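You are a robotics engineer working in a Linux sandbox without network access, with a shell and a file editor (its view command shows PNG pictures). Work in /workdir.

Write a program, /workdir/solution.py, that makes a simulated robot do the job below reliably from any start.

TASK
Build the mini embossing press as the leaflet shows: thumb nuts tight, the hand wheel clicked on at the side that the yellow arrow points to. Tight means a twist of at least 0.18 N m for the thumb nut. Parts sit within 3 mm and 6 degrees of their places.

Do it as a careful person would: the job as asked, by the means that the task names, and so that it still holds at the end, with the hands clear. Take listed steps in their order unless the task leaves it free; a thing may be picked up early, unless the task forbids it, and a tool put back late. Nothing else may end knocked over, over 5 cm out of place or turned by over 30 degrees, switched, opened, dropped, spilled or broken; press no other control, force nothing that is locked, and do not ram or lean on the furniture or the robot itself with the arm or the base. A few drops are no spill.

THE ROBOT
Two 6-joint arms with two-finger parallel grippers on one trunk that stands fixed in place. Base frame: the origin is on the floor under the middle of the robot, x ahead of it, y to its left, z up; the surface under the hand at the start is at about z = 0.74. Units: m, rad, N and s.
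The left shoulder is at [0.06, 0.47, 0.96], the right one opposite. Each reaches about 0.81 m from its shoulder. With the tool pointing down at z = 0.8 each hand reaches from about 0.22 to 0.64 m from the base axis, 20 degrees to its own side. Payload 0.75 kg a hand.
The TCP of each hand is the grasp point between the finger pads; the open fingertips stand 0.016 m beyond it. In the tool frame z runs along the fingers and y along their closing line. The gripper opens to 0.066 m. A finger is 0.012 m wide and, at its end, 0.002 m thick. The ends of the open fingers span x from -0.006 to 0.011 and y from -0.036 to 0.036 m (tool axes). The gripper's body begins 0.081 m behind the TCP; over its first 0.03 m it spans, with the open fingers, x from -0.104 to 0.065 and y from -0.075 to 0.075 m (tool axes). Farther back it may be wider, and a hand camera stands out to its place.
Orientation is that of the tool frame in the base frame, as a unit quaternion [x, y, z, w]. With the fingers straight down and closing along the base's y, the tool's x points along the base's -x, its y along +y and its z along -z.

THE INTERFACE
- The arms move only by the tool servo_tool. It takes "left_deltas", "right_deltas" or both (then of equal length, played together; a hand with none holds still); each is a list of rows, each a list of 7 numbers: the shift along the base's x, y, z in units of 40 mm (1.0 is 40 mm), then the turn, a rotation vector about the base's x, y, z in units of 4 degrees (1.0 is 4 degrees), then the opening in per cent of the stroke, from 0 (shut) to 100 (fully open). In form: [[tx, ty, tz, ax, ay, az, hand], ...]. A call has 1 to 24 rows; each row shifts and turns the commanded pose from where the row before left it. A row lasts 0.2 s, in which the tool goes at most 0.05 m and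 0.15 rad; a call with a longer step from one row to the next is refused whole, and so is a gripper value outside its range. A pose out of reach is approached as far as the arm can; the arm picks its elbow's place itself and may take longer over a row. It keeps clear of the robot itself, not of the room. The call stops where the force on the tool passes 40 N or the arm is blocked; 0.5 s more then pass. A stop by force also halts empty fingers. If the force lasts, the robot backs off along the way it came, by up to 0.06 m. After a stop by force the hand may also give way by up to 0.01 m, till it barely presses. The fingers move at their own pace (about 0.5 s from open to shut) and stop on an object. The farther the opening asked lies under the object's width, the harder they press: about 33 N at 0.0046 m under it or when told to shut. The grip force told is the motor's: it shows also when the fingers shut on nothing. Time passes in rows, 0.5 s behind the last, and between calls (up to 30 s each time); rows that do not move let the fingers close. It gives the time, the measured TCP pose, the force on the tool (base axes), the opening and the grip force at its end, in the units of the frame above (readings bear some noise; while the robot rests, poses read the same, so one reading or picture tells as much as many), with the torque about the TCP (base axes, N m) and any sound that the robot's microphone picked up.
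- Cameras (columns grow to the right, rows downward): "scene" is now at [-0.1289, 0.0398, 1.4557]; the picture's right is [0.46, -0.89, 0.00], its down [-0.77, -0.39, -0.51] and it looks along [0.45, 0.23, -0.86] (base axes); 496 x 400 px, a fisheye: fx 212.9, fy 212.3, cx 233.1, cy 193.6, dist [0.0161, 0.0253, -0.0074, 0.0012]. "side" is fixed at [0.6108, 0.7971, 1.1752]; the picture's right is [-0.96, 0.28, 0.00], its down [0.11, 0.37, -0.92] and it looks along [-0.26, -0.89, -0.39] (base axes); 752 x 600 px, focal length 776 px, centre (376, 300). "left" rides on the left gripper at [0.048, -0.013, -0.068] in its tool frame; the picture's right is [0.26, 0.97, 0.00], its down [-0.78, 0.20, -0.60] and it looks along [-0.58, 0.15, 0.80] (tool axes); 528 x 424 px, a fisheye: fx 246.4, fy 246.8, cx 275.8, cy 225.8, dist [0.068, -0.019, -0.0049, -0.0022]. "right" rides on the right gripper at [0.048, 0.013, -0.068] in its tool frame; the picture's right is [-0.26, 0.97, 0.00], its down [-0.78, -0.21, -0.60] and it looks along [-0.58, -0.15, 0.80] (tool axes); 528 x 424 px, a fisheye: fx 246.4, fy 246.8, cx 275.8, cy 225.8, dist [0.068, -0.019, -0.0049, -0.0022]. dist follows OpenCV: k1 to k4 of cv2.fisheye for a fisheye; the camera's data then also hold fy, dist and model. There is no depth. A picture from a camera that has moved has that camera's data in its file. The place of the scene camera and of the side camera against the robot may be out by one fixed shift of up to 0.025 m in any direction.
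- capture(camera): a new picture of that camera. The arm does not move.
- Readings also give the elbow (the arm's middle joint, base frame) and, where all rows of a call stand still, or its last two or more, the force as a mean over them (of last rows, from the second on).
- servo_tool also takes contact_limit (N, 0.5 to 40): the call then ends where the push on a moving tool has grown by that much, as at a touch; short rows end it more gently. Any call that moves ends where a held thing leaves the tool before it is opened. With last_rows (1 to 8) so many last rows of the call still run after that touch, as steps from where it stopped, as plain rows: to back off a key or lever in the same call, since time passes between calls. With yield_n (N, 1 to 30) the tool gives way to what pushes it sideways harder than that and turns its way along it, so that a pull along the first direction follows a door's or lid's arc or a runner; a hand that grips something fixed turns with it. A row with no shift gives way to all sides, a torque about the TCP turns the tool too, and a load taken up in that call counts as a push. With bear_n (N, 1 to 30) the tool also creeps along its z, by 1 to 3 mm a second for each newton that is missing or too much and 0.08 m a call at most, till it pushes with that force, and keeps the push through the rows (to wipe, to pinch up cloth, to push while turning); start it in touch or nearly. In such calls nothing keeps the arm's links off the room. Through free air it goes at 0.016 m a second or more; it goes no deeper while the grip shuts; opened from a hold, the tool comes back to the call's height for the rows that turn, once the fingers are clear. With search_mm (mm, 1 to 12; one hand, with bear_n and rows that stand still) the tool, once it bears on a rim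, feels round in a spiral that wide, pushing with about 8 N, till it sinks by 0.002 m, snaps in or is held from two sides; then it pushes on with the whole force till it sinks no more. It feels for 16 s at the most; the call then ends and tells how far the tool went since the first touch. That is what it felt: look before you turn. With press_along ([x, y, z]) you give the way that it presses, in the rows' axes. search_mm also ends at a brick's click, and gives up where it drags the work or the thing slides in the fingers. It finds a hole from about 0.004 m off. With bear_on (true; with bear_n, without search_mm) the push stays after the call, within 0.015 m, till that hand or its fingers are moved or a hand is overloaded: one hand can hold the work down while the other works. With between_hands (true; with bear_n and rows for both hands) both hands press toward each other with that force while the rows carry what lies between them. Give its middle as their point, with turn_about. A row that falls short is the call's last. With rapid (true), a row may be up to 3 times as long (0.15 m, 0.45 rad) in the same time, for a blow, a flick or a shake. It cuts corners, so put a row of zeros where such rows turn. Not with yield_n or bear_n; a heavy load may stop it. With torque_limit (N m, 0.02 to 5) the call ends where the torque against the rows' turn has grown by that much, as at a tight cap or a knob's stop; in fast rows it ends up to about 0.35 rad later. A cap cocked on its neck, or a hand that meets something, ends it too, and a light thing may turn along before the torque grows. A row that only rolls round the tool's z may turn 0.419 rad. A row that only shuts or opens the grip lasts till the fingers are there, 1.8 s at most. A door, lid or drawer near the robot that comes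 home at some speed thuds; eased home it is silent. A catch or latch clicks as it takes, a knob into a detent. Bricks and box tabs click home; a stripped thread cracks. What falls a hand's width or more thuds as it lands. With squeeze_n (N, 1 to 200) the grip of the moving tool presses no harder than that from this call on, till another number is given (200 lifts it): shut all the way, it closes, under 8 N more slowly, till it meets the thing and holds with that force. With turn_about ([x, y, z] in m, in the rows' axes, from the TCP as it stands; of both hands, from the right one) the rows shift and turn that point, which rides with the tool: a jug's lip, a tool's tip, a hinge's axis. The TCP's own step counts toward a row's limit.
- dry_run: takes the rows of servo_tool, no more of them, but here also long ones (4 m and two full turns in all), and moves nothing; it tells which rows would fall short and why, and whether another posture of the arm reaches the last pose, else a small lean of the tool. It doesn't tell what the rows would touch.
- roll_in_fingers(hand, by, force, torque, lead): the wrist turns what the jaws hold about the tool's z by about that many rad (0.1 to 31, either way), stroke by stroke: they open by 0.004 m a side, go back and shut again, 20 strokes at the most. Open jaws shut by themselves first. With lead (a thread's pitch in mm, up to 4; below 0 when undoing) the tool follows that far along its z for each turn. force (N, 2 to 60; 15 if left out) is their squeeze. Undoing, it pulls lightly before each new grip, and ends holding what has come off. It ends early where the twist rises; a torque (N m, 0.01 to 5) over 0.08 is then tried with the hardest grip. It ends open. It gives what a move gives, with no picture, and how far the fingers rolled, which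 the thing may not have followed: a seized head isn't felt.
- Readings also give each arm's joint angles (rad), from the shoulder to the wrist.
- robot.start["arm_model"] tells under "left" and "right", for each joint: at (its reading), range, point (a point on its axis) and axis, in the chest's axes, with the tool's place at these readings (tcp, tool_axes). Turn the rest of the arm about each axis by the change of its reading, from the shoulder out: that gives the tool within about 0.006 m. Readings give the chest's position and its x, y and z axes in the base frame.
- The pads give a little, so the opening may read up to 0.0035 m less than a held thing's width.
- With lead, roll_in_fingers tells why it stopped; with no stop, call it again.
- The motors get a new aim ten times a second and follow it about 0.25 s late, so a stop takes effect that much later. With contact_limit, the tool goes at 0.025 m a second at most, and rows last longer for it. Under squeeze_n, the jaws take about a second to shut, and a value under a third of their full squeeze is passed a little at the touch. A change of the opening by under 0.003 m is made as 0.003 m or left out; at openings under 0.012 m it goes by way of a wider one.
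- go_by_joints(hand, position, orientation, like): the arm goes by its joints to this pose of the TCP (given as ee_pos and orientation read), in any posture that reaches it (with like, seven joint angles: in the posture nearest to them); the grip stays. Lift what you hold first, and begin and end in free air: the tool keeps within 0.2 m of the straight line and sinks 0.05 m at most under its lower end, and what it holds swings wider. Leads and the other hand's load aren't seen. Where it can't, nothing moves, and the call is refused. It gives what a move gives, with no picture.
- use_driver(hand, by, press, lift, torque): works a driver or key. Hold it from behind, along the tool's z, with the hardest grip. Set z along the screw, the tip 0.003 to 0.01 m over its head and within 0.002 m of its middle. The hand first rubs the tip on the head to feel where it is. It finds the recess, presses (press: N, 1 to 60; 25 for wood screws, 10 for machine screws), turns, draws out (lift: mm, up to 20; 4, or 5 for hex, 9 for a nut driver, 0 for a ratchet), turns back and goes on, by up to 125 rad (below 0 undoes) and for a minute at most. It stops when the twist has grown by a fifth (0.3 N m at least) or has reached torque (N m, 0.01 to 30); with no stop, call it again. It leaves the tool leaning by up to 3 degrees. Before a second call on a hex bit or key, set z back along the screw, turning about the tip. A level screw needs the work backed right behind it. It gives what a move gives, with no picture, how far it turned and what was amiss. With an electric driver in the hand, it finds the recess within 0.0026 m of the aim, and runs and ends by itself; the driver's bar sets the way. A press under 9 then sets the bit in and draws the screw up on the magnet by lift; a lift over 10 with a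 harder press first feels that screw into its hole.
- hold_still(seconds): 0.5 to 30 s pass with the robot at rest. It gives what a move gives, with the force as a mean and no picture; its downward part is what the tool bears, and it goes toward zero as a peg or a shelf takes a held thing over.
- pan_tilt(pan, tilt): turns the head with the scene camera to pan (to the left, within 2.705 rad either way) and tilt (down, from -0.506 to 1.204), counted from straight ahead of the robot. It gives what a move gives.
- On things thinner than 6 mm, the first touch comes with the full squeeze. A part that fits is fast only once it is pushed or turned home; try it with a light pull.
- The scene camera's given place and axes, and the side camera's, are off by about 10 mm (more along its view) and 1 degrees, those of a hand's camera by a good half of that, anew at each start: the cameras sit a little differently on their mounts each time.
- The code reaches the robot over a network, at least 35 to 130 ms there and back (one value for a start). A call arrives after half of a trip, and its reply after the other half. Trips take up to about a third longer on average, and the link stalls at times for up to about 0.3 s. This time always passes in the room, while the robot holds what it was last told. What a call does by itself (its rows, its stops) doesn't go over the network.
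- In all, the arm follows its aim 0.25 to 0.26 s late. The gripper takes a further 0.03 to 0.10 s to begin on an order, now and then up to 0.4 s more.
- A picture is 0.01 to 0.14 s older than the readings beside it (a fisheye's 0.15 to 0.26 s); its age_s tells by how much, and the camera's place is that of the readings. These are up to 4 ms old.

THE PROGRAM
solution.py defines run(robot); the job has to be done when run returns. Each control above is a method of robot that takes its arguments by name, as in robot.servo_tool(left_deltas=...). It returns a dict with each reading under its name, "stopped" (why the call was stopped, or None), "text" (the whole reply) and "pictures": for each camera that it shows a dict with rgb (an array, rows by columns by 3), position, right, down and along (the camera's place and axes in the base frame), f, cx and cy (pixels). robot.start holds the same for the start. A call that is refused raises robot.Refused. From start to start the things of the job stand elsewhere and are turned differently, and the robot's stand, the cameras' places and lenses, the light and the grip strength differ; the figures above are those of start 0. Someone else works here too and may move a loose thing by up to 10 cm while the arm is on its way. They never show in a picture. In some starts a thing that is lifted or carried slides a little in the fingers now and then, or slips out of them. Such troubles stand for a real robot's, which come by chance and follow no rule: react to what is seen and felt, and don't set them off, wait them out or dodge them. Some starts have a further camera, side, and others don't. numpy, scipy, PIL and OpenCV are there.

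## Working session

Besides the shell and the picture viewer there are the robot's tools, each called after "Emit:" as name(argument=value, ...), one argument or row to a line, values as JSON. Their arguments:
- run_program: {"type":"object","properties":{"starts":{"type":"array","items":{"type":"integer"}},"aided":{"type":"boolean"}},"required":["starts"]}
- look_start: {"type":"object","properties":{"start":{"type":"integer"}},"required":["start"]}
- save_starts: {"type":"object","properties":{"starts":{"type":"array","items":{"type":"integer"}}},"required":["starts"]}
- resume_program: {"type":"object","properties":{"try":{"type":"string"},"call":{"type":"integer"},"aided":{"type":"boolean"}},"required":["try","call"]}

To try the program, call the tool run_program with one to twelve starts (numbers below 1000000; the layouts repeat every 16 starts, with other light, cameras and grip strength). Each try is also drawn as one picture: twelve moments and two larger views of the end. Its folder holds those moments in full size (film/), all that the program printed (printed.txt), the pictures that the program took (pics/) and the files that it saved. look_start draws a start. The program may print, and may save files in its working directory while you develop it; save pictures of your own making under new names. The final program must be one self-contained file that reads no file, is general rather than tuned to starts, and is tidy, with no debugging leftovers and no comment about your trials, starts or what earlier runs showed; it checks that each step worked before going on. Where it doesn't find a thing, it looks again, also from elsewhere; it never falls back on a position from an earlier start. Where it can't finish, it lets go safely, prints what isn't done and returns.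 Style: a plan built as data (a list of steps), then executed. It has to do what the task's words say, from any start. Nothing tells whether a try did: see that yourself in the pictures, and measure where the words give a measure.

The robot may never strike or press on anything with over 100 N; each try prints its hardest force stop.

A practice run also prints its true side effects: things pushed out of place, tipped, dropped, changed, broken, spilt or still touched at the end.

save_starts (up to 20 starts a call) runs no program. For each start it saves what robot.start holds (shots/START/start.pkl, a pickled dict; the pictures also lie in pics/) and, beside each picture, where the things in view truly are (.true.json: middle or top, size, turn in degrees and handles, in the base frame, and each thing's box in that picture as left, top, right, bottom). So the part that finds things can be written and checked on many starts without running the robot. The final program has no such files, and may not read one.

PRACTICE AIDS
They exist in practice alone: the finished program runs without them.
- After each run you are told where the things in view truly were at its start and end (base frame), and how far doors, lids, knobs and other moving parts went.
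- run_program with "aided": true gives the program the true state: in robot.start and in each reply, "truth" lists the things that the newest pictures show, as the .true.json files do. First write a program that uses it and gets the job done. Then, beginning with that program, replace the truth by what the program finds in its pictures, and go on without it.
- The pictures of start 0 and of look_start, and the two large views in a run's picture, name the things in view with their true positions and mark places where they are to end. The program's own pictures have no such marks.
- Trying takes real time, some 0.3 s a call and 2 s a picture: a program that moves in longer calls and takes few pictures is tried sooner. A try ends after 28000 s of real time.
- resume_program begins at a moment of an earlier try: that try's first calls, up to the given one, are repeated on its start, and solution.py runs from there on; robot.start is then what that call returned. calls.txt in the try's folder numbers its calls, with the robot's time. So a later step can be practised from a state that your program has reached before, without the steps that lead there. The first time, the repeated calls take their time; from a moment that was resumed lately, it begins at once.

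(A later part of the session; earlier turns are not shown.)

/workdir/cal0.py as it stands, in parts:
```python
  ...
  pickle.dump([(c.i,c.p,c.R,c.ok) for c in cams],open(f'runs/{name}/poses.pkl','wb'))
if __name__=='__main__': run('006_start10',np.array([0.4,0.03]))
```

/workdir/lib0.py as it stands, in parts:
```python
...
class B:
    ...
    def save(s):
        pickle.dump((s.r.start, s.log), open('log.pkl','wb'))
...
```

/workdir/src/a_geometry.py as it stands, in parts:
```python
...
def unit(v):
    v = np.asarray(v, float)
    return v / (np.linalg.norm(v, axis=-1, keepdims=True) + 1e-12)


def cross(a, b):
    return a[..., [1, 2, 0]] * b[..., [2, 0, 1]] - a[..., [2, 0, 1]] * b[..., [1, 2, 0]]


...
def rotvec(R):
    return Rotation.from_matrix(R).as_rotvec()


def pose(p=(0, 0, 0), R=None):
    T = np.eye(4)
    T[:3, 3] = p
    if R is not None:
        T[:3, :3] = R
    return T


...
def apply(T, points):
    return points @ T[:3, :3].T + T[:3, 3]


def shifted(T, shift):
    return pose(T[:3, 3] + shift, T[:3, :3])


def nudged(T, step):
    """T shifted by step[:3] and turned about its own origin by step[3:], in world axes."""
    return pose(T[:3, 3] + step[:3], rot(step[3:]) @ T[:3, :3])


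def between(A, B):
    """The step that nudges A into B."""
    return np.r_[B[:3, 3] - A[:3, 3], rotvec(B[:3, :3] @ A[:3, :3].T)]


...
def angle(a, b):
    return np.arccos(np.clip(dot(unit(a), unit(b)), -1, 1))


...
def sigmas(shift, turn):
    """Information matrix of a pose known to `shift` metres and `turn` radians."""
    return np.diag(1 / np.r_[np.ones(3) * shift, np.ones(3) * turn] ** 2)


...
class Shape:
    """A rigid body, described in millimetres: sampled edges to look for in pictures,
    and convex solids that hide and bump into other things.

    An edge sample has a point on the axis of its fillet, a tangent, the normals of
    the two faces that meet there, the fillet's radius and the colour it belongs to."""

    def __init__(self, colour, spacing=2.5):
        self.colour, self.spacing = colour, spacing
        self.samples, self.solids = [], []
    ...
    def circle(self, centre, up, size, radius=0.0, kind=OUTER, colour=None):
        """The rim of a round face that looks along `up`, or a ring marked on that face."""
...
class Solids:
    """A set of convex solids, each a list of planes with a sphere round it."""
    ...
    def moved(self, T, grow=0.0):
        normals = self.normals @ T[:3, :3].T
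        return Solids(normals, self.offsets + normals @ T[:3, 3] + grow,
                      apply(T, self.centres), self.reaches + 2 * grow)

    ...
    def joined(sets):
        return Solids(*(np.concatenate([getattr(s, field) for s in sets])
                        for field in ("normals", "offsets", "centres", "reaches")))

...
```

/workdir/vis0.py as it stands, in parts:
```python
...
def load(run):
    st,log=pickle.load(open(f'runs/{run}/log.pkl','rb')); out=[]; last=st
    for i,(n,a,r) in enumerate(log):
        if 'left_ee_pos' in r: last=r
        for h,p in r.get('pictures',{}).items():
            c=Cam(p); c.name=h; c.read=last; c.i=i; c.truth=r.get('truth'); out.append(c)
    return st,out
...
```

```bash
cd /workdir; cat > src/c_vision.py <<'E'
# ---------------------------------------------------------------- pictures

class View:
    """One picture with the camera's lens, and its pose T as far as it is known."""

    def __init__(self, picture, T=None, info=None):
        self.rgb = picture["rgb"]
        self.image = self.rgb.astype(np.float32)
        self.focal = np.array([picture["f"], picture.get("fy", picture["f"])])
        self.centre = np.array([picture["cx"], picture["cy"]])
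        self.dist = picture.get("dist") if picture.get("model") == "fisheye" else None
        axes = np.array([picture["right"], picture["down"], picture["along"]]).T
        self.told = pose(picture["position"], Rotation.from_matrix(axes).as_matrix())
        self.T = self.told if T is None else T
        self.prior, self.info = self.T, info
        self.smooth = cv2.GaussianBlur(self.image, (0, 0), 0.8)
        lit = cv2.morphologyEx((self.smooth.max(2) > 9).astype(np.uint8), cv2.MORPH_OPEN, np.ones((5, 5)))
        hull = cv2.convexHull(cv2.findNonZero(lit))
        self.valid = cv2.erode(cv2.fillConvexPoly(np.zeros_like(lit), hull, 1), np.ones((9, 9)),
                               borderValue=0) > 0
        self.hiders = []
        self.ridges = None
        self.odds = None

    def bent(self, theta):
        if self.dist is None:
            return np.tan(theta)
        k, t2 = self.dist, theta * theta
        return theta * (1 + t2 * (k[0] + t2 * (k[1] + t2 * (k[2] + t2 * k[3]))))

    def project(self, points):
        local = (points - self.T[:3, 3]) @ self.T[:3, :3]
        off = np.hypot(local[..., 0], local[..., 1]) + 1e-12
        theta = np.arctan2(off, local[..., 2])
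        bent = np.where(theta < 1.35, self.bent(np.minimum(theta, 1.35)), 10)
        return local[..., :2] * (bent / off)[..., None] * self.focal + self.centre

    def rays(self, pixels):
        """Unit rays through the pixels, in the camera's axes."""
        flat = (pixels - self.centre) / self.focal
        off = np.linalg.norm(flat, axis=-1) + 1e-12
        table = np.linspace(0, 1.35, 600)
        theta = np.interp(off, self.bent(table), table)
        return np.concatenate([flat * (np.sin(theta) / off)[..., None], np.cos(theta)[..., None]], -1)

    def inside(self, pixels):
        height, width = self.valid.shape
        u = np.clip(pixels, 0, [width - 1, height - 1]).round().astype(int)
        return self.valid[u[..., 1], u[..., 0]]

    def sample(self, image, pixels):
        u = pixels.astype(np.float32)
        return cv2.remap(image, u[..., 0], u[..., 1], cv2.INTER_LINEAR, borderMode=cv2.BORDER_REPLICATE)

    def chance(self, pixels, paint):
        """How likely the pixels are to show those colours."""
        if self.odds is None:
            return np.ones(pixels.shape[:-1])
        height, width = self.valid.shape
        u = np.clip(pixels, 0, [width - 1, height - 1]).round().astype(int)
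        return self.odds[u[..., 1], u[..., 0], paint]

    def find_ridges(self, wanted):
        """Thin bright lines within the mask: a ray to each point on one, the normal of its plane, a weight."""
        grey = cv2.GaussianBlur(np.log(self.image.mean(2) + 8), (0, 0), 1.1)
        gx, gy, xx, yy, xy = (cv2.Sobel(grey, -1, i, j) / (8 if i + j == 1 else 4)
                              for i, j in ((1, 0), (0, 1), (2, 0), (0, 2), (1, 1)))
        half = (xx - yy) / 2
        spread = np.hypot(half, xy)
        height = spread - (xx + yy) / 2
        weight = np.clip(height, 0, 0.02) * wanted
        a, b, total = (cv2.GaussianBlur(v * weight, (0, 0), 2.5) for v in (half, xy, spread))
        rows, columns = np.nonzero(wanted & self.valid & (height > 0.003) & (np.hypot(gx, gy) < 0.6 * height)
                                   & (np.hypot(a, b) > 0.75 * total))
        at = rows, columns
        heading = 0.5 * np.arctan2(b[at], a[at])
        along = np.stack([np.cos(heading), np.sin(heading)], 1)
        across = along[:, ::-1] * [1, -1]
        pixels = np.stack([columns, rows], 1) \
            + across * (dot(np.stack([gx[at], gy[at]], 1), across) / height[at])[:, None]
        rays = self.rays(pixels)
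        self.ridges = rays, unit(cross(rays, self.rays(pixels + along / 2))), np.clip(height[at] / 0.012, 0, 1)


class Body:
    """A shape at a pose T. With `info` it is free to move in a fit, tied that strongly to `prior`."""

    def __init__(self, shape, T, info=None):
        self.shape, self.T, self.prior, self.info = shape, T, T, info

    def solids(self, grow=0.0):
        return self.shape.convex.moved(self.T, grow)

    def middle(self):
        return apply(self.T, self.shape.middle)


def outline(view, body):
    """The edge samples of a body that face the camera: their numbers, their places
    in the body's frame, their outward directions and whether they lie on its silhouette."""
    s = body.shape
    sight = s.point - apply(inv(body.T), view.T[:3, 3])
    look = unit(sight)
    face1, face2 = -dot(s.n1, look), -dot(s.n2, look)
    side = cross(s.tangent, look)
    slant = np.linalg.norm(side, axis=1)
    side /= slant[:, None] + 1e-9
    rod = s.kind == ROUND
    ridge = unit(s.n1 + s.n2)
    side *= np.where(rod, s.n1[:, 0], np.sign(dot(side, ridge)))[:, None]
    sine = np.clip(s.radius / (np.linalg.norm(sight, axis=1) * slant + 1e-9), 0, 0.9)[:, None]
    side = side * np.sqrt(1 - sine ** 2) - unit(look - s.tangent * dot(look, s.tangent)[:, None]) * sine
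    rim = ((face1 > 0) != (face2 > 0)) | rod
    crease = np.minimum(face1, face2) > np.where(s.kind == MARK, 0.25, 0.12)
    k = np.nonzero((rim | crease) & (slant > 0.25) & (s.kind != BLIND))[0]
    out = np.where(rim[:, None], side, ridge)[k]
    return k, s.point[k] + out * s.radius[k, None], out, rim[k]


class Edges:
    """The edges of one body as seen in one view."""

    def __init__(self, view, body, others=()):
        self.view, self.body = view, body
        k, place, out, rim = outline(view, body)
        world, eye = apply(body.T, place), view.T[:3, 3]
        keep = view.inside(view.project(world))
        lifted = world + out @ body.T[:3, :3].T * 0.5 * MM
        keep[keep] = body.solids(-0.25 * MM).hit(eye, lifted[keep]) > 1
        self.facing = keep.sum()
        hiders = view.hiders + [other.solids(0.3 * MM) for other in others if other is not body]
        if hiders:
            near = lifted[keep] + unit(eye - lifted[keep]) * 1.5 * MM
            keep[keep] = Solids.joined(hiders).hit(eye, near) > 1
        self.k, self.place, self.out, self.rim = k[keep], place[keep], out[keep], rim[keep]
        self.weight = self.strength = self.share = self.offset = np.zeros(len(self.k))

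    def search(self, reach):
        """Look across each predicted edge for the nearest good edge in the picture."""
        view, s, k = self.view, self.body.shape, self.k
        if not len(k):
            return
        R = self.body.T[:3, :3]
        world = apply(self.body.T, self.place)
        self.pixels = pixels = view.project(world)
        run = view.project(world + s.tangent[k] @ R.T * s.length[k, None]) - pixels
        along = unit(run)
        across = along[:, ::-1] * [1, -1]
        across *= np.where(dot(across, view.project(world + self.out @ R.T * MM) - pixels) < 0, -1, 1)[:, None]
        pitch = 0.5 if reach <= 6 else 1.0
        lead = int(1 / pitch)
        steps = np.arange(-reach - 1 - pitch, reach + 1 + 1.5 * pitch, pitch)
        line = pixels[:, None] + across[:, None] * steps[:, None]
        profile = sum(view.sample(view.image, line + along[:, None] * t) for t in (-1.2, 0, 1.2)) / 3
        rise = profile[:, 2 * lead:] - profile[:, :-2 * lead]
        level = profile[:, lead:-lead].mean(2) + 30
        slope = np.sqrt(dot(rise, rise) / 3 + dot(rise, rise) - rise.sum(2) ** 2 / 3)
        left, peak, right = slope[:, :-2], slope[:, 1:-1], slope[:, 2:]
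        steps, line = steps[lead + 1:-lead - 1], line[:, lead + 1:-lead - 1]
        contrast = (peak / level[:, 1:-1]) ** 2
        paint = s.paint[k, None]
        inner, outer = (view.chance(line + across[:, None] * t, paint) for t in (-2, 2))
        rim = self.rim[:, None]
        fits = np.where(rim, (0.05 + 0.95 * inner) * (1 - 0.4 * outer), 0.6 * (0.05 + 0.95 * np.maximum(inner, outer)))
        good = contrast / (contrast + 0.06 ** 2) * contrast ** 0.15 * fits * ((peak >= left) & (peak > right))
        best = (good / (1 + (steps / (0.6 * reach)) ** 2)).argmax(1)
        at = np.arange(len(k)), best
        bend = np.minimum(left[at] - 2 * peak[at] + right[at], -1e-6)
        self.offset = steps[best] + pitch * np.clip(0.5 * (left[at] - right[at]) / bend, -0.5, 0.5)
        found = pixels + across * self.offset[:, None]
        self.found = found
        self.plane = unit(cross(view.rays(found), view.rays(found + along / 2)))
        sharp = self.rim | (s.kind[k] == MARK)
        self.share = np.minimum(np.linalg.norm(run, axis=1) / 4, 1) \
            * np.where(sharp, 1, np.where(s.radius[k] > 0.8 * MM, 0.05, 0.25))
        self.strength = np.minimum(good[at] / 0.3, 1)
        self.weight = self.share * self.strength

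    def errors(self):
        """Distances in pixels from the edges found, and how they change as the points move."""
        world = apply(self.body.T, self.place)
        sight = world - self.view.T[:3, 3]
        slope = self.plane @ self.view.T[:3, :3].T * (self.view.focal[0] / np.linalg.norm(sight, axis=1))[:, None]
        return dot(slope, sight), slope, world

    def support(self):
        """How much of the expected outline is there, and how much was expected."""
        if not len(self.k):
            return 0.0, 0.0
        return (self.weight / (1 + (self.errors()[0] / 1.2) ** 4)).sum(), self.share.sum()


class GridLines:
    """The board's printed grid as seen in one view. The world's x and y run along its lines."""

    body = None

    def __init__(self, view):
        self.view = view
        self.search(0)

    def search(self, reach):
        rays, planes, weight = self.view.ridges
        R = self.view.T[:3, :3]
        lean = np.abs(planes @ R.T)[:, :2]
        keep = (lean.min(1) < 0.1) & (lean.max(1) > 0.25) & ((rays @ R.T)[:, 2] < -0.25)
        self.k = np.nonzero(keep)[0]
        self.rays, self.axis, self.weight = rays[keep], lean[keep].argmax(1), weight[keep] * 0.15

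    def errors(self):
        T, at = self.view.T, (np.arange(len(self.k)), self.axis)
        rays = self.rays @ T[:3, :3].T
        length = (BOARD_TOP - T[2, 3]) / rays[:, 2]
        world = T[:3, 3] + rays * length[:, None]
        off = (world[at] + GRID / 2) % GRID - GRID / 2
        slope = np.eye(3)[self.axis]
        slope[:, 2] = -rays[at] / rays[:, 2]
        scale = self.view.focal[0] / (length * np.linalg.norm(slope, axis=1))
        return -off * scale, slope * scale[:, None], world

    def support(self):
        if not len(self.k):
            return 0.0, 0.0
        return (self.weight / (1 + (self.errors()[0] / 0.8) ** 4)).sum(), self.weight.sum()


def settle(sightings, free, scale):
    """One robust Gauss-Newton step of the free views and bodies; returns the information matrix."""
    slot = {id(thing): slice(6 * i, 6 * i + 6) for i, thing in enumerate(free)}
    H, g = np.zeros((6 * len(free),) * 2), np.zeros(6 * len(free))
    for thing in free:
        own = slot[id(thing)]
        H[own, own] = thing.info
        g[own] = thing.info @ between(thing.prior, thing.T)
    for seen in sightings:
        if not len(seen.k):
            continue
        error, slope, world = seen.errors()
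        weight = seen.weight / (1 + (error / scale) ** 2) ** 2 / max(0.6, scale / 2) ** 2
        parts = [(slot[id(thing)], sign * np.hstack([slope, cross(world - thing.T[:3, 3], slope)]))
                 for thing, sign in ((seen.body, 1), (seen.view, -1)) if id(thing) in slot]
        for own, J in parts:
            g[own] += J.T @ (weight * error)
            for other, K in parts:
                H[own, other] += (J.T * weight) @ K
    step = -np.linalg.solve(H, g)
    for thing in free:
        thing.T = nudged(thing.T, step[slot[id(thing)]])
    return H


def fit(views, bodies, free, reaches, others=(), grid=False):
    """Move the free views and bodies until the bodies' edges match the pictures."""
    for reach in reaches:
        sightings = [Edges(view, body, others) for view in views for body in bodies]
        sightings += [GridLines(view) for view in views if grid and view.ridges is not None]
        for seen in sightings:
            seen.search(reach)
        for scale in (0.7, 0.4, 0.3):
            H = settle(sightings, free, max(reach * scale, 0.9))
    return sightings, H


def square_to_grid(view):
    """Turn a view, and set its height, so that the ridges in it become the board's grid.
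    Returns the pose, whose x and y are right but for whole squares, or None."""
    rays, planes, weight = view.ridges
    R, p = view.T[:3, :3], view.T[:3, 3].copy()
    keep = (rays @ R.T)[:, 2] < -0.3
    rays, planes, weight = rays[keep], planes[keep], weight[keep]
    if len(rays) < 150:
        return None
    at = np.arange(len(rays))
    for scale in (0.15, 0.12, 0.08, 0.06, 0.04, 0.04, 0.03, 0.03):
        normals = planes @ R.T
        axis = np.abs(normals[:, :2]).argmin(1)
        error, J = normals[at, axis], cross(normals, np.eye(3)[axis])
        w = weight / (1 + (error / scale) ** 2) ** 2
        R = rot(-np.linalg.solve((J.T * w) @ J + 0.5 * np.eye(3), (J.T * w) @ error)) @ R
    axis, weight = 1 - axis, weight * (np.abs(error) < 0.08)
    down = rays @ R.T
    run = down[at, axis] / -down[:, 2]
    heights = p[2] - BOARD_TOP + np.arange(-0.03, 0.03, 0.0005)
    waves = np.exp(2j * np.pi * heights[:, None] * run / GRID) * weight
    sums = np.stack([waves[:, axis == j].sum(1) for j in (0, 1)], 1)
    best = np.abs(sums).sum(1).argmax()
    p[2] = BOARD_TOP + heights[best]
    p[:2] += (-np.angle(sums[best]) / (2 * np.pi) * GRID - p[:2] + GRID / 2) % GRID - GRID / 2
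    return pose(p, R)
E
cat > dev.py <<'E'
# development helpers
import pickle, time, glob, sys, json, os
for f in sorted(glob.glob('/workdir/src/*.py')):
    if os.path.basename(f)[0] in os.environ.get('MODS','abcdefghijklmnop'): exec(compile(open(f).read(),f,'exec'))
np.set_printoptions(precision=2,suppress=True,linewidth=200)
from PIL import Image
def load(run):
    st,log=pickle.load(open(f'/workdir/runs/{run}/log.pkl','rb')); out=[]; last=st
    for i,(n,a,r) in enumerate(log):
        if 'left_ee_pos' in r: last=r
        for h,p in r.get('pictures',{}).items(): out.append(dict(i=i,name=h,pic=p,read=last,truth=r.get('truth')))
    return st,out
def draw(view,sightings,scale=2,box=None,flip=True):
    im=cv2.resize(view.rgb,None,fx=scale,fy=scale,interpolation=cv2.INTER_CUBIC)
    def P(u): return tuple(int(round(v)) for v in ((u+0.5)*scale-0.5)*16)
    for s in sightings:
        if s.view is not view or s.body is None or not len(s.k): continue
        e=s.errors()[0]; U=view.project(apply(s.body.T,s.place))
        for u,f,w,r in zip(U,s.found,s.strength,e):
            ok=abs(r)<1.2 and w>0.3
            cv2.circle(im,P(u),int(16*scale*0.28),(0,255,0) if ok else (255,0,0),-1,cv2.LINE_AA,4)
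    if box is not None:
        (x,y),h=box; x,y,h=int(x*scale),int(y*scale),int(h*scale); im=cv2.copyMakeBorder(im,h*2,h*2,h*2,h*2,cv2.BORDER_CONSTANT)[max(y+h,0):y+3*h,max(x+h,0):x+3*h]
    return np.ascontiguousarray(im[::-1,::-1]) if flip else im
def mont(ims,cols,out,size=None,labels=None):
    if size: ims=[cv2.resize(i,(size,int(size*i.shape[0]/i.shape[1])),interpolation=cv2.INTER_AREA) for i in ims]
    h=max(i.shape[0] for i in ims); w=max(i.shape[1] for i in ims); W=np.zeros((h*((len(ims)+cols-1)//cols),w*cols,3),np.uint8)
    for n,i in enumerate(ims):
        i=i.copy()
        if labels: cv2.putText(i,str(labels[n]),(3,14),0,0.45,(255,255,0),1,cv2.LINE_AA)
        W[n//cols*h:n//cols*h+i.shape[0],n%cols*w:n%cols*w+i.shape[1]]=i
    Image.fromarray(W).save(out)
def zoom(view,body,sightings,size=390,margin=1.15):
    U=view.project(apply(body.T,body.shape.hull)); U=U[view.inside(U)]
    if not len(U): return np.zeros((size,size,3),np.uint8)
    c=(U.min(0)+U.max(0))/2; h=max((U.max(0)-U.min(0)).max()/2*margin,20)
    return cv2.resize(draw(view,sightings,max(2,int(np.ceil(size/2/h))),(c,h)),(size,size),interpolation=cv2.INTER_AREA)
def greymask(v):
    s=cv2.GaussianBlur(v.image,(0,0),1.5)+4
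    g=(np.abs(np.log(s[...,0]/s[...,2])-0.08)<0.2)&(np.abs(np.log(s[...,1]/s[...,2]))<0.15)&(s.mean(2)>60)
    return cv2.erode(g.astype(np.uint8),np.ones((5,5)))>0
E
cat > t1.py <<'E'
from dev import *
st,pics=load('006_start10'); poses={i:(p,R,ok) for i,p,R,ok in pickle.load(open('runs/006_start10/poses.pkl','rb'))}
S={k:m(D) for k,m in MAKERS.items()}
OFF=np.array([0,0.0,0])   # grid lines at x=0.26.. y=-0.28..
N={'side frame':'frame','bearing block':'block','feed bed':'bed','rubber roller':'rubber','steel roller':'steel','top bridge':'bridge','thumb nut':'nut','hand wheel':'wheel','press base':'base'}
bodies=[]
for t in st['truth']:
    if t['name'] not in N: continue
    k=N[t['name']]; s=S[k]; R=rot(Z*(t['yaw']+90)*DEG) if t['tilt']<60 else np.eye(3)
    b=Body(s,pose(np.array(t['centre'])-R@s.middle,R)); b.kind=k; bodies.append(b)
views=[]
for p in pics:
    q,R,ok=poses[p['i']]; v=View(p['pic'],pose(q,R),sigmas(0.01,0.03)); v.i=p['i']; v.name=p['name']; v.read=p['read']; v.ok=ok; v.find_ridges(greymask(v)); views.append(v)
ims=[];lab=[]
for v in views[::4]:
    ss=[Edges(v,b,bodies) for b in bodies]
    for s in ss: s.search(4)
    ims.append(draw(v,ss,2)); lab.append(f'{v.i} {v.ok}')
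mont(ims[:12],3,'v/a.png',528,lab)
E
python t1.py
```

```text
(no output)
```

View /workdir/v/a.png

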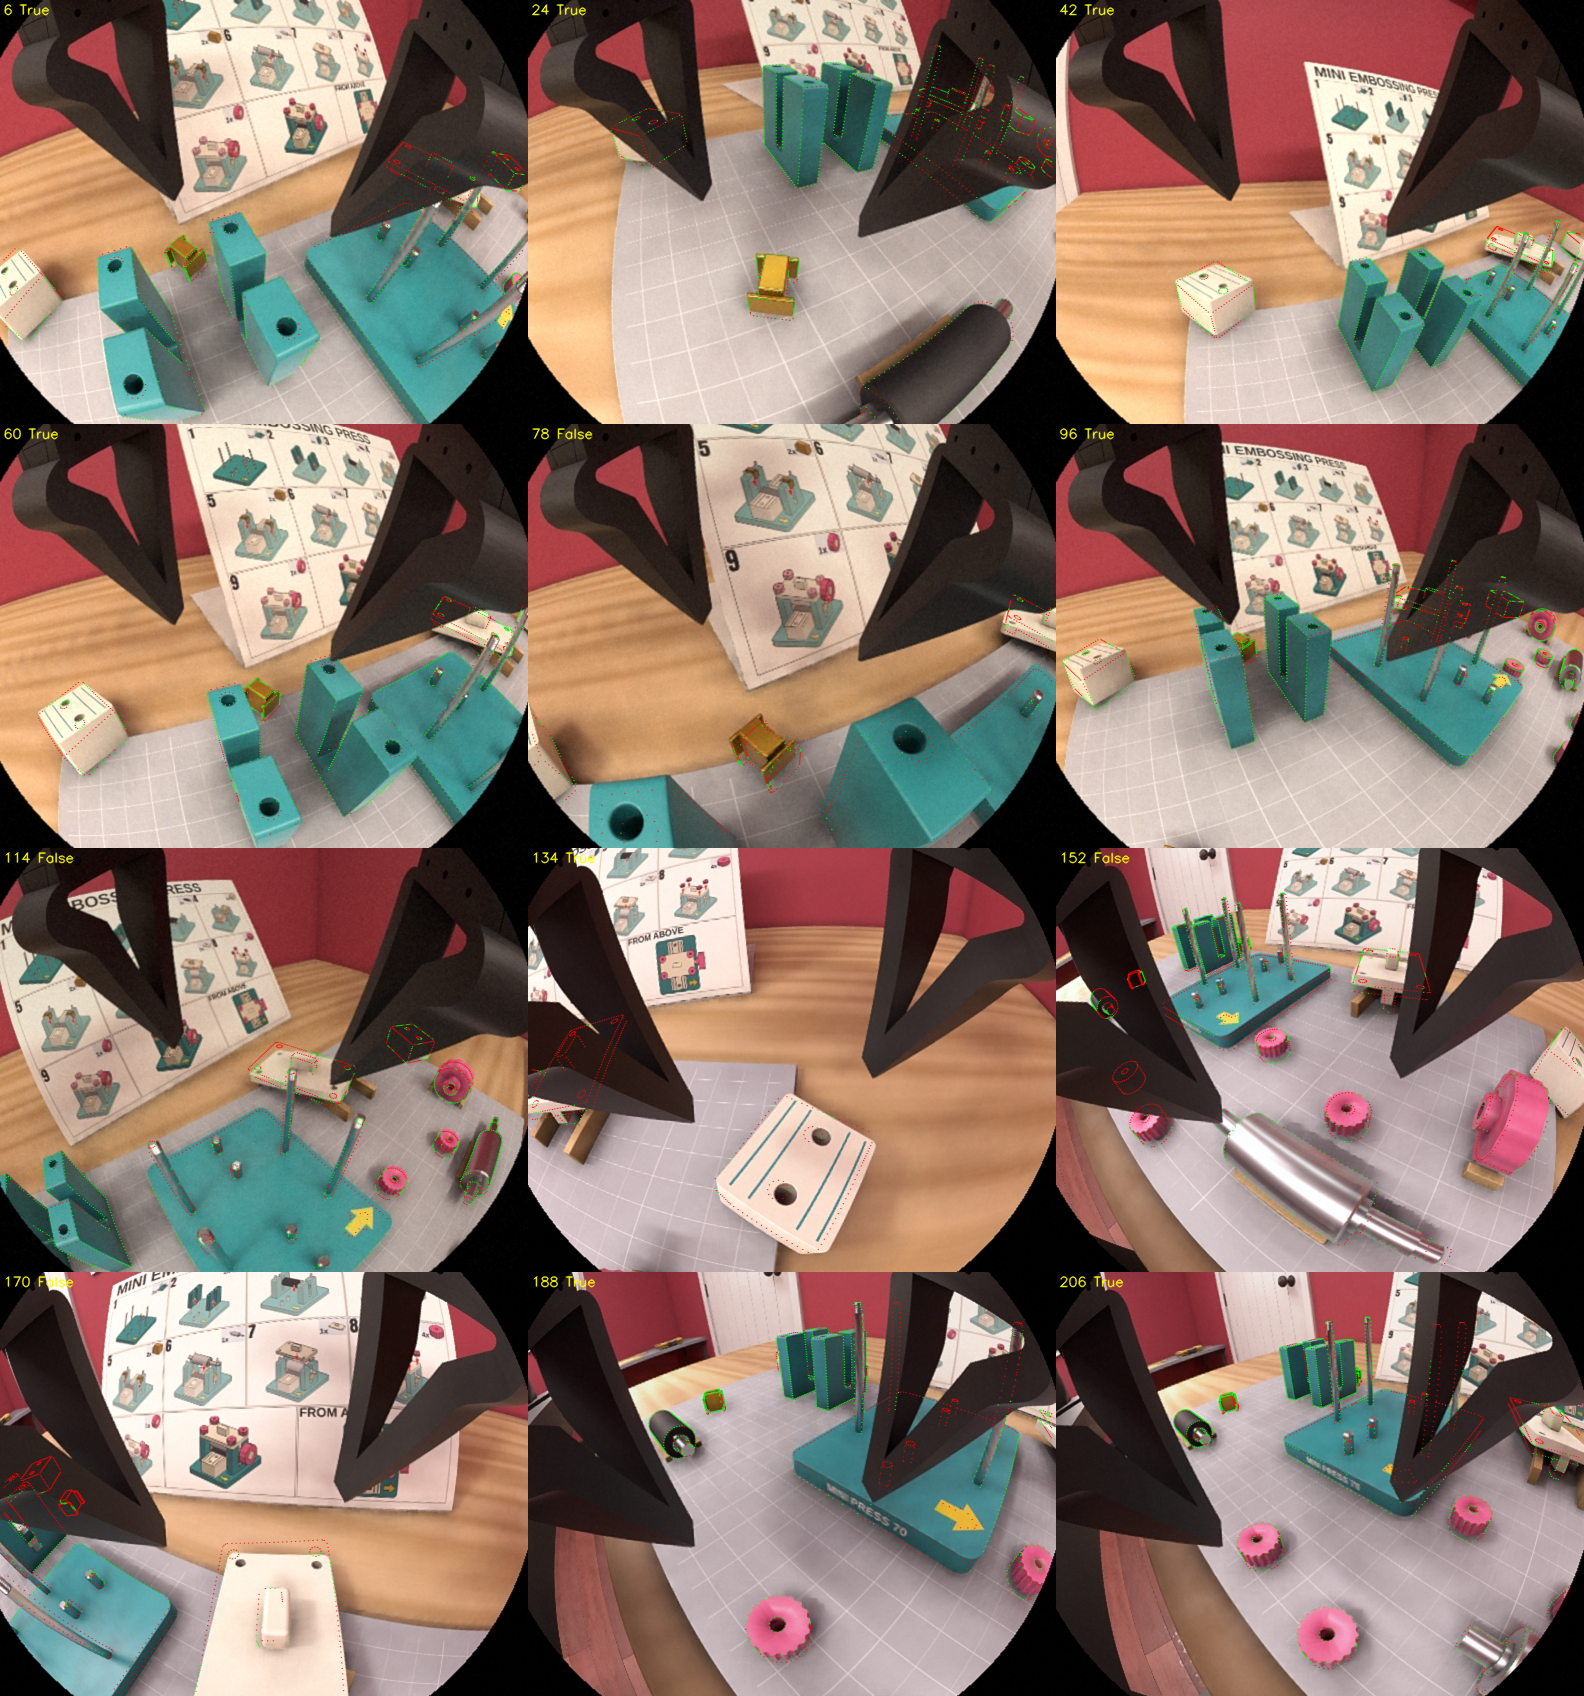

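```bash
cd /workdir; cat > bundle.py <<'E'
from dev import *
N={'side frame':'frame','bearing block':'block','feed bed':'bed','rubber roller':'rubber','steel roller':'steel','top bridge':'bridge','thumb nut':'nut','hand wheel':'wheel','press base':'base'}
def dimjac(kind,d,names):
    s0=MAKERS[kind](d); out={}
    for n in names:
        e=dict(d); e[n]+=1e-4; s=MAKERS[kind](e)
        if s.point.shape!=s0.point.shape: continue
        dp=(s.point-s0.point)/1e-4; dr=(s.radius-s0.radius)/1e-4
        if np.abs(dp).max()+np.abs(dr).max()>1e-6: out[n]=(dp,dr)
    return s0,out
def bundle(views,bodies,d,names,reaches,d0=None,sig=1.0,others=None,seen_by=None):
    d0=d0 or dict(d); free=[t for t in views+bodies if t.info is not None]; n=6*len(free); slot={id(t):np.arange(6*i,6*i+6) for i,t in enumerate(free)}
    for reach in reaches:
        J={k:dimjac(k,d,names) for k in {b.kind for b in bodies}}
        for b in bodies: b.shape=J[b.kind][0]
        ss=[Edges(v,b,bodies if seen_by is None else seen_by(v)) for v in views for b in (bodies if seen_by is None else seen_by(v)) if np.linalg.norm(b.middle()-v.T[:3,3])<0.33]+[GridLines(v) for v in views if v.ridges is not None]
        for s in ss: s.search(reach)
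        for sc in (0.6,0.3):
            scale=max(reach*sc,0.9)
            H=np.zeros((n+len(names),)*2); g=np.zeros(n+len(names))
            for t in free: o=slot[id(t)]; H[np.ix_(o,o)]=t.info; g[o]=t.info@between(t.prior,t.T)
            for i,k in enumerate(names): H[n+i,n+i]=1/sig**2; g[n+i]=(d[k]-d0[k])/sig**2
            for s in ss:
                if not len(s.k): continue
                e,sl,w=s.errors(); W=s.weight/(1+(e/scale)**2)**2/max(0.6,scale/2)**2; cols=[];Js=[]
                for t,sg in ((s.body,1),(s.view,-1)):
                    if id(t) in slot: cols+=list(slot[id(t)]); Js.append(sg*np.hstack([sl,cross(w-t.T[:3,3],sl)]))
                if s.body is not None:
                    sb=sl@s.body.T[:3,:3]
                    for k,(dp,dr) in J[s.body.kind][1].items(): cols.append(n+names.index(k)); Js.append(dot(sb,dp[s.k]+s.out*dr[s.k,None])[:,None])
                if not cols: continue
                A=np.hstack(Js); H[np.ix_(cols,cols)]+=(A.T*W)@A; g[cols]+=A.T@(W*e)
            x=-np.linalg.solve(H,g)
            for t in free: t.T=nudged(t.T,x[slot[id(t)]])
            for i,k in enumerate(names): d[k]+=x[n+i]
            for s in ss:
                if s.body is not None and len(s.k):
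                    for k,(dp,dr) in J[s.body.kind][1].items(): s.place=s.place+(dp[s.k]+s.out*dr[s.k,None])*x[n+names.index(k)]
    sd=np.sqrt(np.diag(np.linalg.inv(H)))[n:]
    return ss,sd
if __name__=='__main__':
    st,pics=load('006_start10'); poses={i:(p,R,ok) for i,p,R,ok in pickle.load(open('runs/006_start10/poses.pkl','rb'))}
    S={k:m(D) for k,m in MAKERS.items()}; bodies=[]
    for t in st['truth']:
        if t['name'] not in N: continue
        k=N[t['name']]; s=S[k]; R=rot(Z*(t['yaw']+90)*DEG) if t['tilt']<60 else np.eye(3)
        b=Body(s,pose(np.array(t['centre'])-R@s.middle,R),sigmas(0.01,0.3 if 3<t['tilt']<60 else 0.03)); b.kind=k; b.t=t; bodies.append(b)
    views=[]
    mask={h:cv2.dilate((np.percentile([p['pic']['rgb'].max(2) for p in pics if p['name']==h],85,axis=0)<95).astype(np.uint8),np.ones((7,7)))>0 for h in HANDS}
    for p in pics:
        q,R,ok=poses[p['i']]; v=View(p['pic'],pose(q,R),sigmas(0.005,0.01)); v.i=p['i']; v.name=p['name']; v.read=p['read']; v.ok=ok; v.valid&=~mask[v.name]; v.find_ridges(greymask(v)); views.append(v)
    good=[v for v in views if v.ok]
    for b in bodies:
        vs=[v for v in good if np.linalg.norm(b.middle()-v.T[:3,3])<0.3]; fit(vs,[b],[b],(16,12,12,8,8,5,3),bodies)
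    for v in views:
        if not v.ok:
            fit([v],bodies,[v],(16,12,8,5,3),bodies); fit([v],bodies,[v],(3,3),bodies,True)
    d=dict(D); names=[k for k in d if k not in 'bt sh fz kz ez gaz rsl tsl wl nz br fr kr er rf tf gr gar nf wf'.split()]
    t=time.time(); ss,sd=bundle(views,bodies,d,names,(8,6,6,4,4,3,3),D,2.0); print(time.time()-t)
    print(', '.join('%s=%.2f(%.2f)'%(k,d[k],s) for k,s in zip(names,sd)))
    for b in bodies: print(b.kind,(b.middle()-b.t['centre'])*1000,np.degrees(rotvec(b.T[:3,:3])),b.t['tilt'])
    pickle.dump((d,[(v.i,v.T) for v in views],[(b.kind,b.T) for b in bodies]),open('runs/006_start10/bundle.pkl','wb'))
    ims=[];lab=[]
    for k in MAKERS:
        c=sorted([s for s in ss if s.body is not None and s.body.kind==k and len(s.k)],key=lambda s:-s.share.sum())
        for s in (c[0],c[2]): ims.append(zoom(s.view,s.body,[s],312)); lab.append('%d %.2f'%(s.view.i,s.support()[0]/s.support()[1]))
    mont(ims,5,'v/a.png',None,lab)
E
python bundle.py
```

```text
38.41044092178345
bx=86.22(0.02), by=68.40(0.02), bc=10.18(0.29), sx=27.01(0.01), sy=48.03(0.02), sr=2.89(0.01), tip=-2.67(1.90), tr=2.43(0.05), p1=33.01(0.04), p2=65.00(0.04), pr=3.92(0.02), ph=14.82(0.07), ax=-62.87(0.04), ay0=-33.71(0.10), ay1=-47.60(0.08), ay2=-62.89(0.13), aw=5.13(0.05), ah=12.61(0.13), fx=36.74(0.02), fy=9.16(0.01), fs=6.40(0.02), fb=14.59(0.21), fh=3.65(0.02), fhx=26.89(0.03), kx=5.80(0.03), ky=9.47(0.03), kfx=10.30(0.03), kfy=11.90(0.04), kf0=-8.20(0.11), kf1=8.45(0.08), ex=29.23(0.04), ey=26.08(0.03), eh=4.49(0.03), ehx=15.75(0.05), rr=15.94(0.02), rl=33.73(0.05), rc=8.60(0.09), rcl=37.86(0.08), rs=5.94(0.04), tr_=15.95(0.02), tl=33.56(0.04), tc=8.52(0.08), tcl=37.98(0.06), ts=5.92(0.02), tsl2=63.60(0.12), te=4.33(0.07), tel=76.21(0.14), gx=37.21(0.03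), gy=58.36(0.07), gt=10.11(0.06), gc=5.32(0.44), gh=3.63(0.04), ghx=26.95(0.06), ghy=47.95(0.07), gax=6.61(0.06), gay=14.82(0.17), gtx=5.64(0.05), gty=7.65(0.14), gtc=48.26(0.14), gtz=-19.01(0.13), nr=12.48(0.01), nh=2.95(0.02), wr=26.70(0.04), wh=11.02(0.05), whl=8.10(0.04), wb=4.77(0.08), wc=12.00(2.00)
frame [-0.2   0.39  0.1 ] [-0.16 -0.03  0.46] 0
block [0.19 0.22 0.34] [   1.56   -0.9  -120.21] 0
bed [0.1  0.16 0.87] [ -14.24    5.27 -138.91] 13
frame [0.04 0.2  0.09] [-0.13 -0.1  -0.11] 0
block [0.09 0.06 0.59] [ -0.    -0.25 -61.82] 0
bed [-0.5   0.7   0.71] [ 13.42   2.06 -25.79] 14
rubber [ 0.15  0.25 -0.42] [ 0.18 -0.12 -0.13] 90
steel [ 0.11  0.81 -0.37] [ 0.45 -0.08 -0.08] 90
bridge [-0.76  0.06 -5.18] [ -5.94  10.2  -70.48] 11
nut [0.19 0.22 0.4 ] [ -0.33  -2.42 131.02] 0
nut [0.17 0.11 0.42] [ 0.46 -2.45 99.03] 0
nut [0.14 0.06 0.63] [  1.67  -0.44 -56.83] 0
nut [0.23 0.24 0.44] [  1.63  -1.17 -22.95] 0
wheel [0.03 0.37 0.28] [-0.06 -0.44 -0.09] 90
base [ 0.16 -0.09  2.23] [-0.   -0.11 -0.06] 0
```

View /workdir/v/a.png

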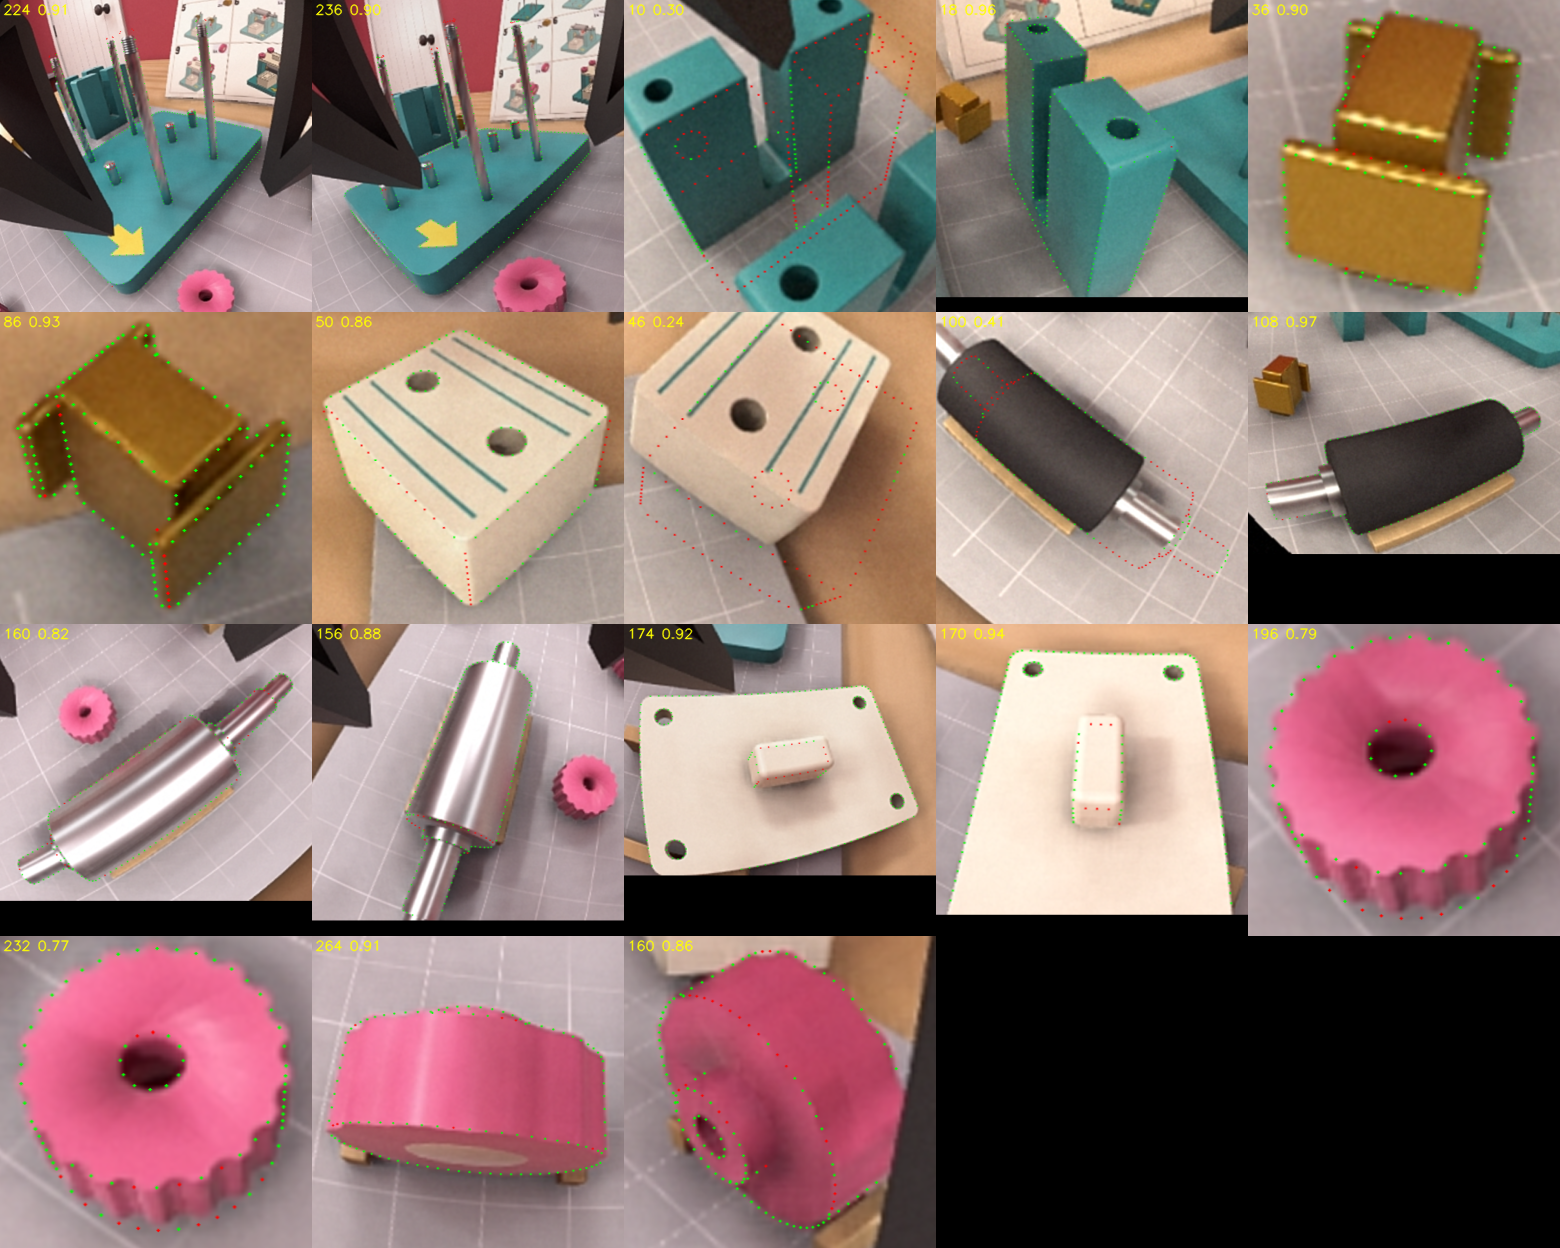

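```bash
cd /workdir; cat > t2.py <<'E'
from bundle import *
st,pics=load('006_start10'); d,vt,bt=pickle.load(open('runs/006_start10/bundle.pkl','rb')); vt=dict(vt)
d['tip']=1.0; d['tr']=2.4; d['kf0']=-8.4
S={k:m(d) for k,m in MAKERS.items()}; bodies=[]
for k,T in bt: b=Body(S[k],T,sigmas(0.01,0.1)); b.kind=k; bodies.append(b)
views=[]
mask={h:cv2.dilate((np.percentile([p['pic']['rgb'].max(2) for p in pics if p['name']==h],85,axis=0)<95).astype(np.uint8),np.ones((7,7)))>0 for h in HANDS}
for p in pics:
    v=View(p['pic'],vt[p['i']],sigmas(0.005,0.01)); v.i=p['i']; v.name=p['name']; v.read=p['read']; v.valid&=~mask[v.name]; v.find_ridges(greymask(v)); views.append(v)
    def sc(): 
        ss,_=fit([v],bodies,[v],(3,),bodies,True); a=np.sum([s.support() for s in ss if s.body],0); return a[0]/a[1]
    s0=sc()
    if s0<0.75:
        T0=v.T; best=[]
        for dx,dy in itertools.product((-.02,0,.02),repeat=2):
            v.prior=v.T=shifted(T0,[dx,dy,0]); fit([v],bodies,[v],(8,5),bodies); best.append((sc(),v.T))
        s1,v.T=max(best,key=lambda b:b[0]); v.prior=v.T; print(v.i,'%.2f %.2f'%(s0,s1),between(T0,v.T)[:3]*1000)
names=[k for k in d if k not in 'tip tr gt rsl tsl wl br fr kr er rf tf gr gar nf wf'.split()]; d['gt']=10
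ss,sd=bundle(views,bodies,d,names,(5,4,4,3,3),dict(d),2.0)
print(', '.join('%s=%.2f'%(k,d[k]) for k,s in zip(names,sd)))
for b in bodies: print(b.kind,b.T[:3,3]*1000,np.degrees(rotvec(b.T[:3,:3])))
pickle.dump((d,[(v.i,v.T) for v in views],[(b.kind,b.T) for b in bodies]),open('runs/006_start10/bundle2.pkl','wb'))
base=[b for b in bodies if b.kind=='base'][0]; c=[]
for v in views:
    for i,j in itertools.product((-1,1),repeat=2):
        P=apply(base.T,np.array([i*27,j*48,92])*MM); u=v.project(P)
        if v.inside(u): c.append((np.linalg.norm(P-v.T[:3,3]),v,u))
    P=apply(base.T,np.array([-65,0,8])*MM)
c.sort(key=lambda x:x[0]); ims=[cv2.resize(draw(v,[],8,(u,0.011/r*246)),(260,260)) for r,v,u in c[:12]]
c=[]
for v in views:
    P=apply(base.T,np.array([-65,0,8])*MM); u=v.project(P)
    if v.inside(u): c.append((np.linalg.norm(P-v.T[:3,3]),v,u))
c.sort(key=lambda x:x[0]); ims+=[cv2.resize(draw(v,[],8,(u,0.013/r*246)),(260,260)) for r,v,u in c[:6]]
mont(ims,6,'v/a.png')
E
python t2.py
```

```text
10 0.28 0.88 [ -1.11 -17.51   0.38]
14 0.43 0.48 [ 0.38  0.07 -0.45]
28 0.26 0.90 [  0.13 -19.99  -0.02]
32 0.34 0.91 [19.83 -0.13 -0.05]
46 0.24 0.91 [ -0.41 -17.52   0.49]
54 0.65 0.64 [ 0.01 -0.04  0.  ]
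64 0.26 0.94 [ -0.57 -16.52   1.16]
82 0.37 0.89 [ -2.29 -18.22  -1.25]
90 0.49 0.49 [ 0.16 -0.04 -0.59]
100 0.33 0.94 [ -0.32 -19.72  -0.13]
118 0.31 0.92 [ -2.06 -18.63  -0.38]
290 0.41 0.93 [ -1.56 -18.16   1.19]
bx=86.06, by=68.11, bt=14.73, bc=9.96, sx=27.01, sy=48.04, sh=95.22, sr=2.91, p1=33.00, p2=65.00, pr=3.92, ph=15.27, ax=-63.00, ay0=-33.84, ay1=-47.75, ay2=-63.12, aw=5.14, ah=12.60, fx=36.85, fy=9.15, fz=77.69, fs=6.44, fb=14.08, fh=3.65, fhx=26.97, kx=5.83, ky=9.55, kz=12.23, kfx=10.29, kfy=11.96, kf0=-8.12, kf1=8.28, ex=29.03, ey=26.02, ez=35.81, eh=4.49, ehx=15.77, rr=15.91, rl=33.78, rc=8.55, rcl=38.00, rs=5.91, tr_=15.95, tl=33.58, tc=8.51, tcl=37.96, ts=5.92, tsl2=63.59, te=4.34, tel=76.19, gx=37.25, gy=58.38, gc=5.43, gh=3.61, ghx=26.97, ghy=47.93, gax=6.62, gay=14.86, gaz=24.70, gtx=5.64, gty=7.67, gtc=48.27, gtz=-19.02, nr=12.50, nz=7.27, nh=2.92, wr=26.70, wh=11.03, whl=8.10, wb=4.76, wc=12.00
frame [484.94 155.3  749.23] [-0.06  0.01  0.38]
block [373.14 271.19 761.5 ] [   0.63   -0.43 -120.15]
bed [563.56 332.25 748.03] [ -14.62    5.53 -138.86]
frame [485.26 213.05 749.2 ] [-0.12 -0.07 -0.09]
block [556.18 179.97 761.5 ] [ -0.37   0.43 -61.76]
bed [ 467.73 -302.08  748.23] [ 13.43   2.18 -25.78]
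rubber [299.11 225.14 764.69] [ 0.33 -2.96 -0.07]
steel [ 299.13 -155.07  764.71] [ 0.45 -1.31 -0.09]
bridge [ 527.82 -108.91  764.37] [ -5.96  10.17 -70.48]
nut [272.19  12.2  756.6 ] [ -0.28  -2.83 131.04]
nut [264.21 -53.97 756.68] [  0.22  -2.56 100.15]
nut [373.21 -70.91 756.75] [  2.06  -0.67 -53.34]
nut [ 347.26 -154.76  756.64] [  1.82  -1.57 -20.78]
wheel [ 375.04 -224.63  775.28] [-0.07 -5.33 -0.1 ]
base [435.28  29.92 765.27] [ 0.01 -0.07 -0.06]
```

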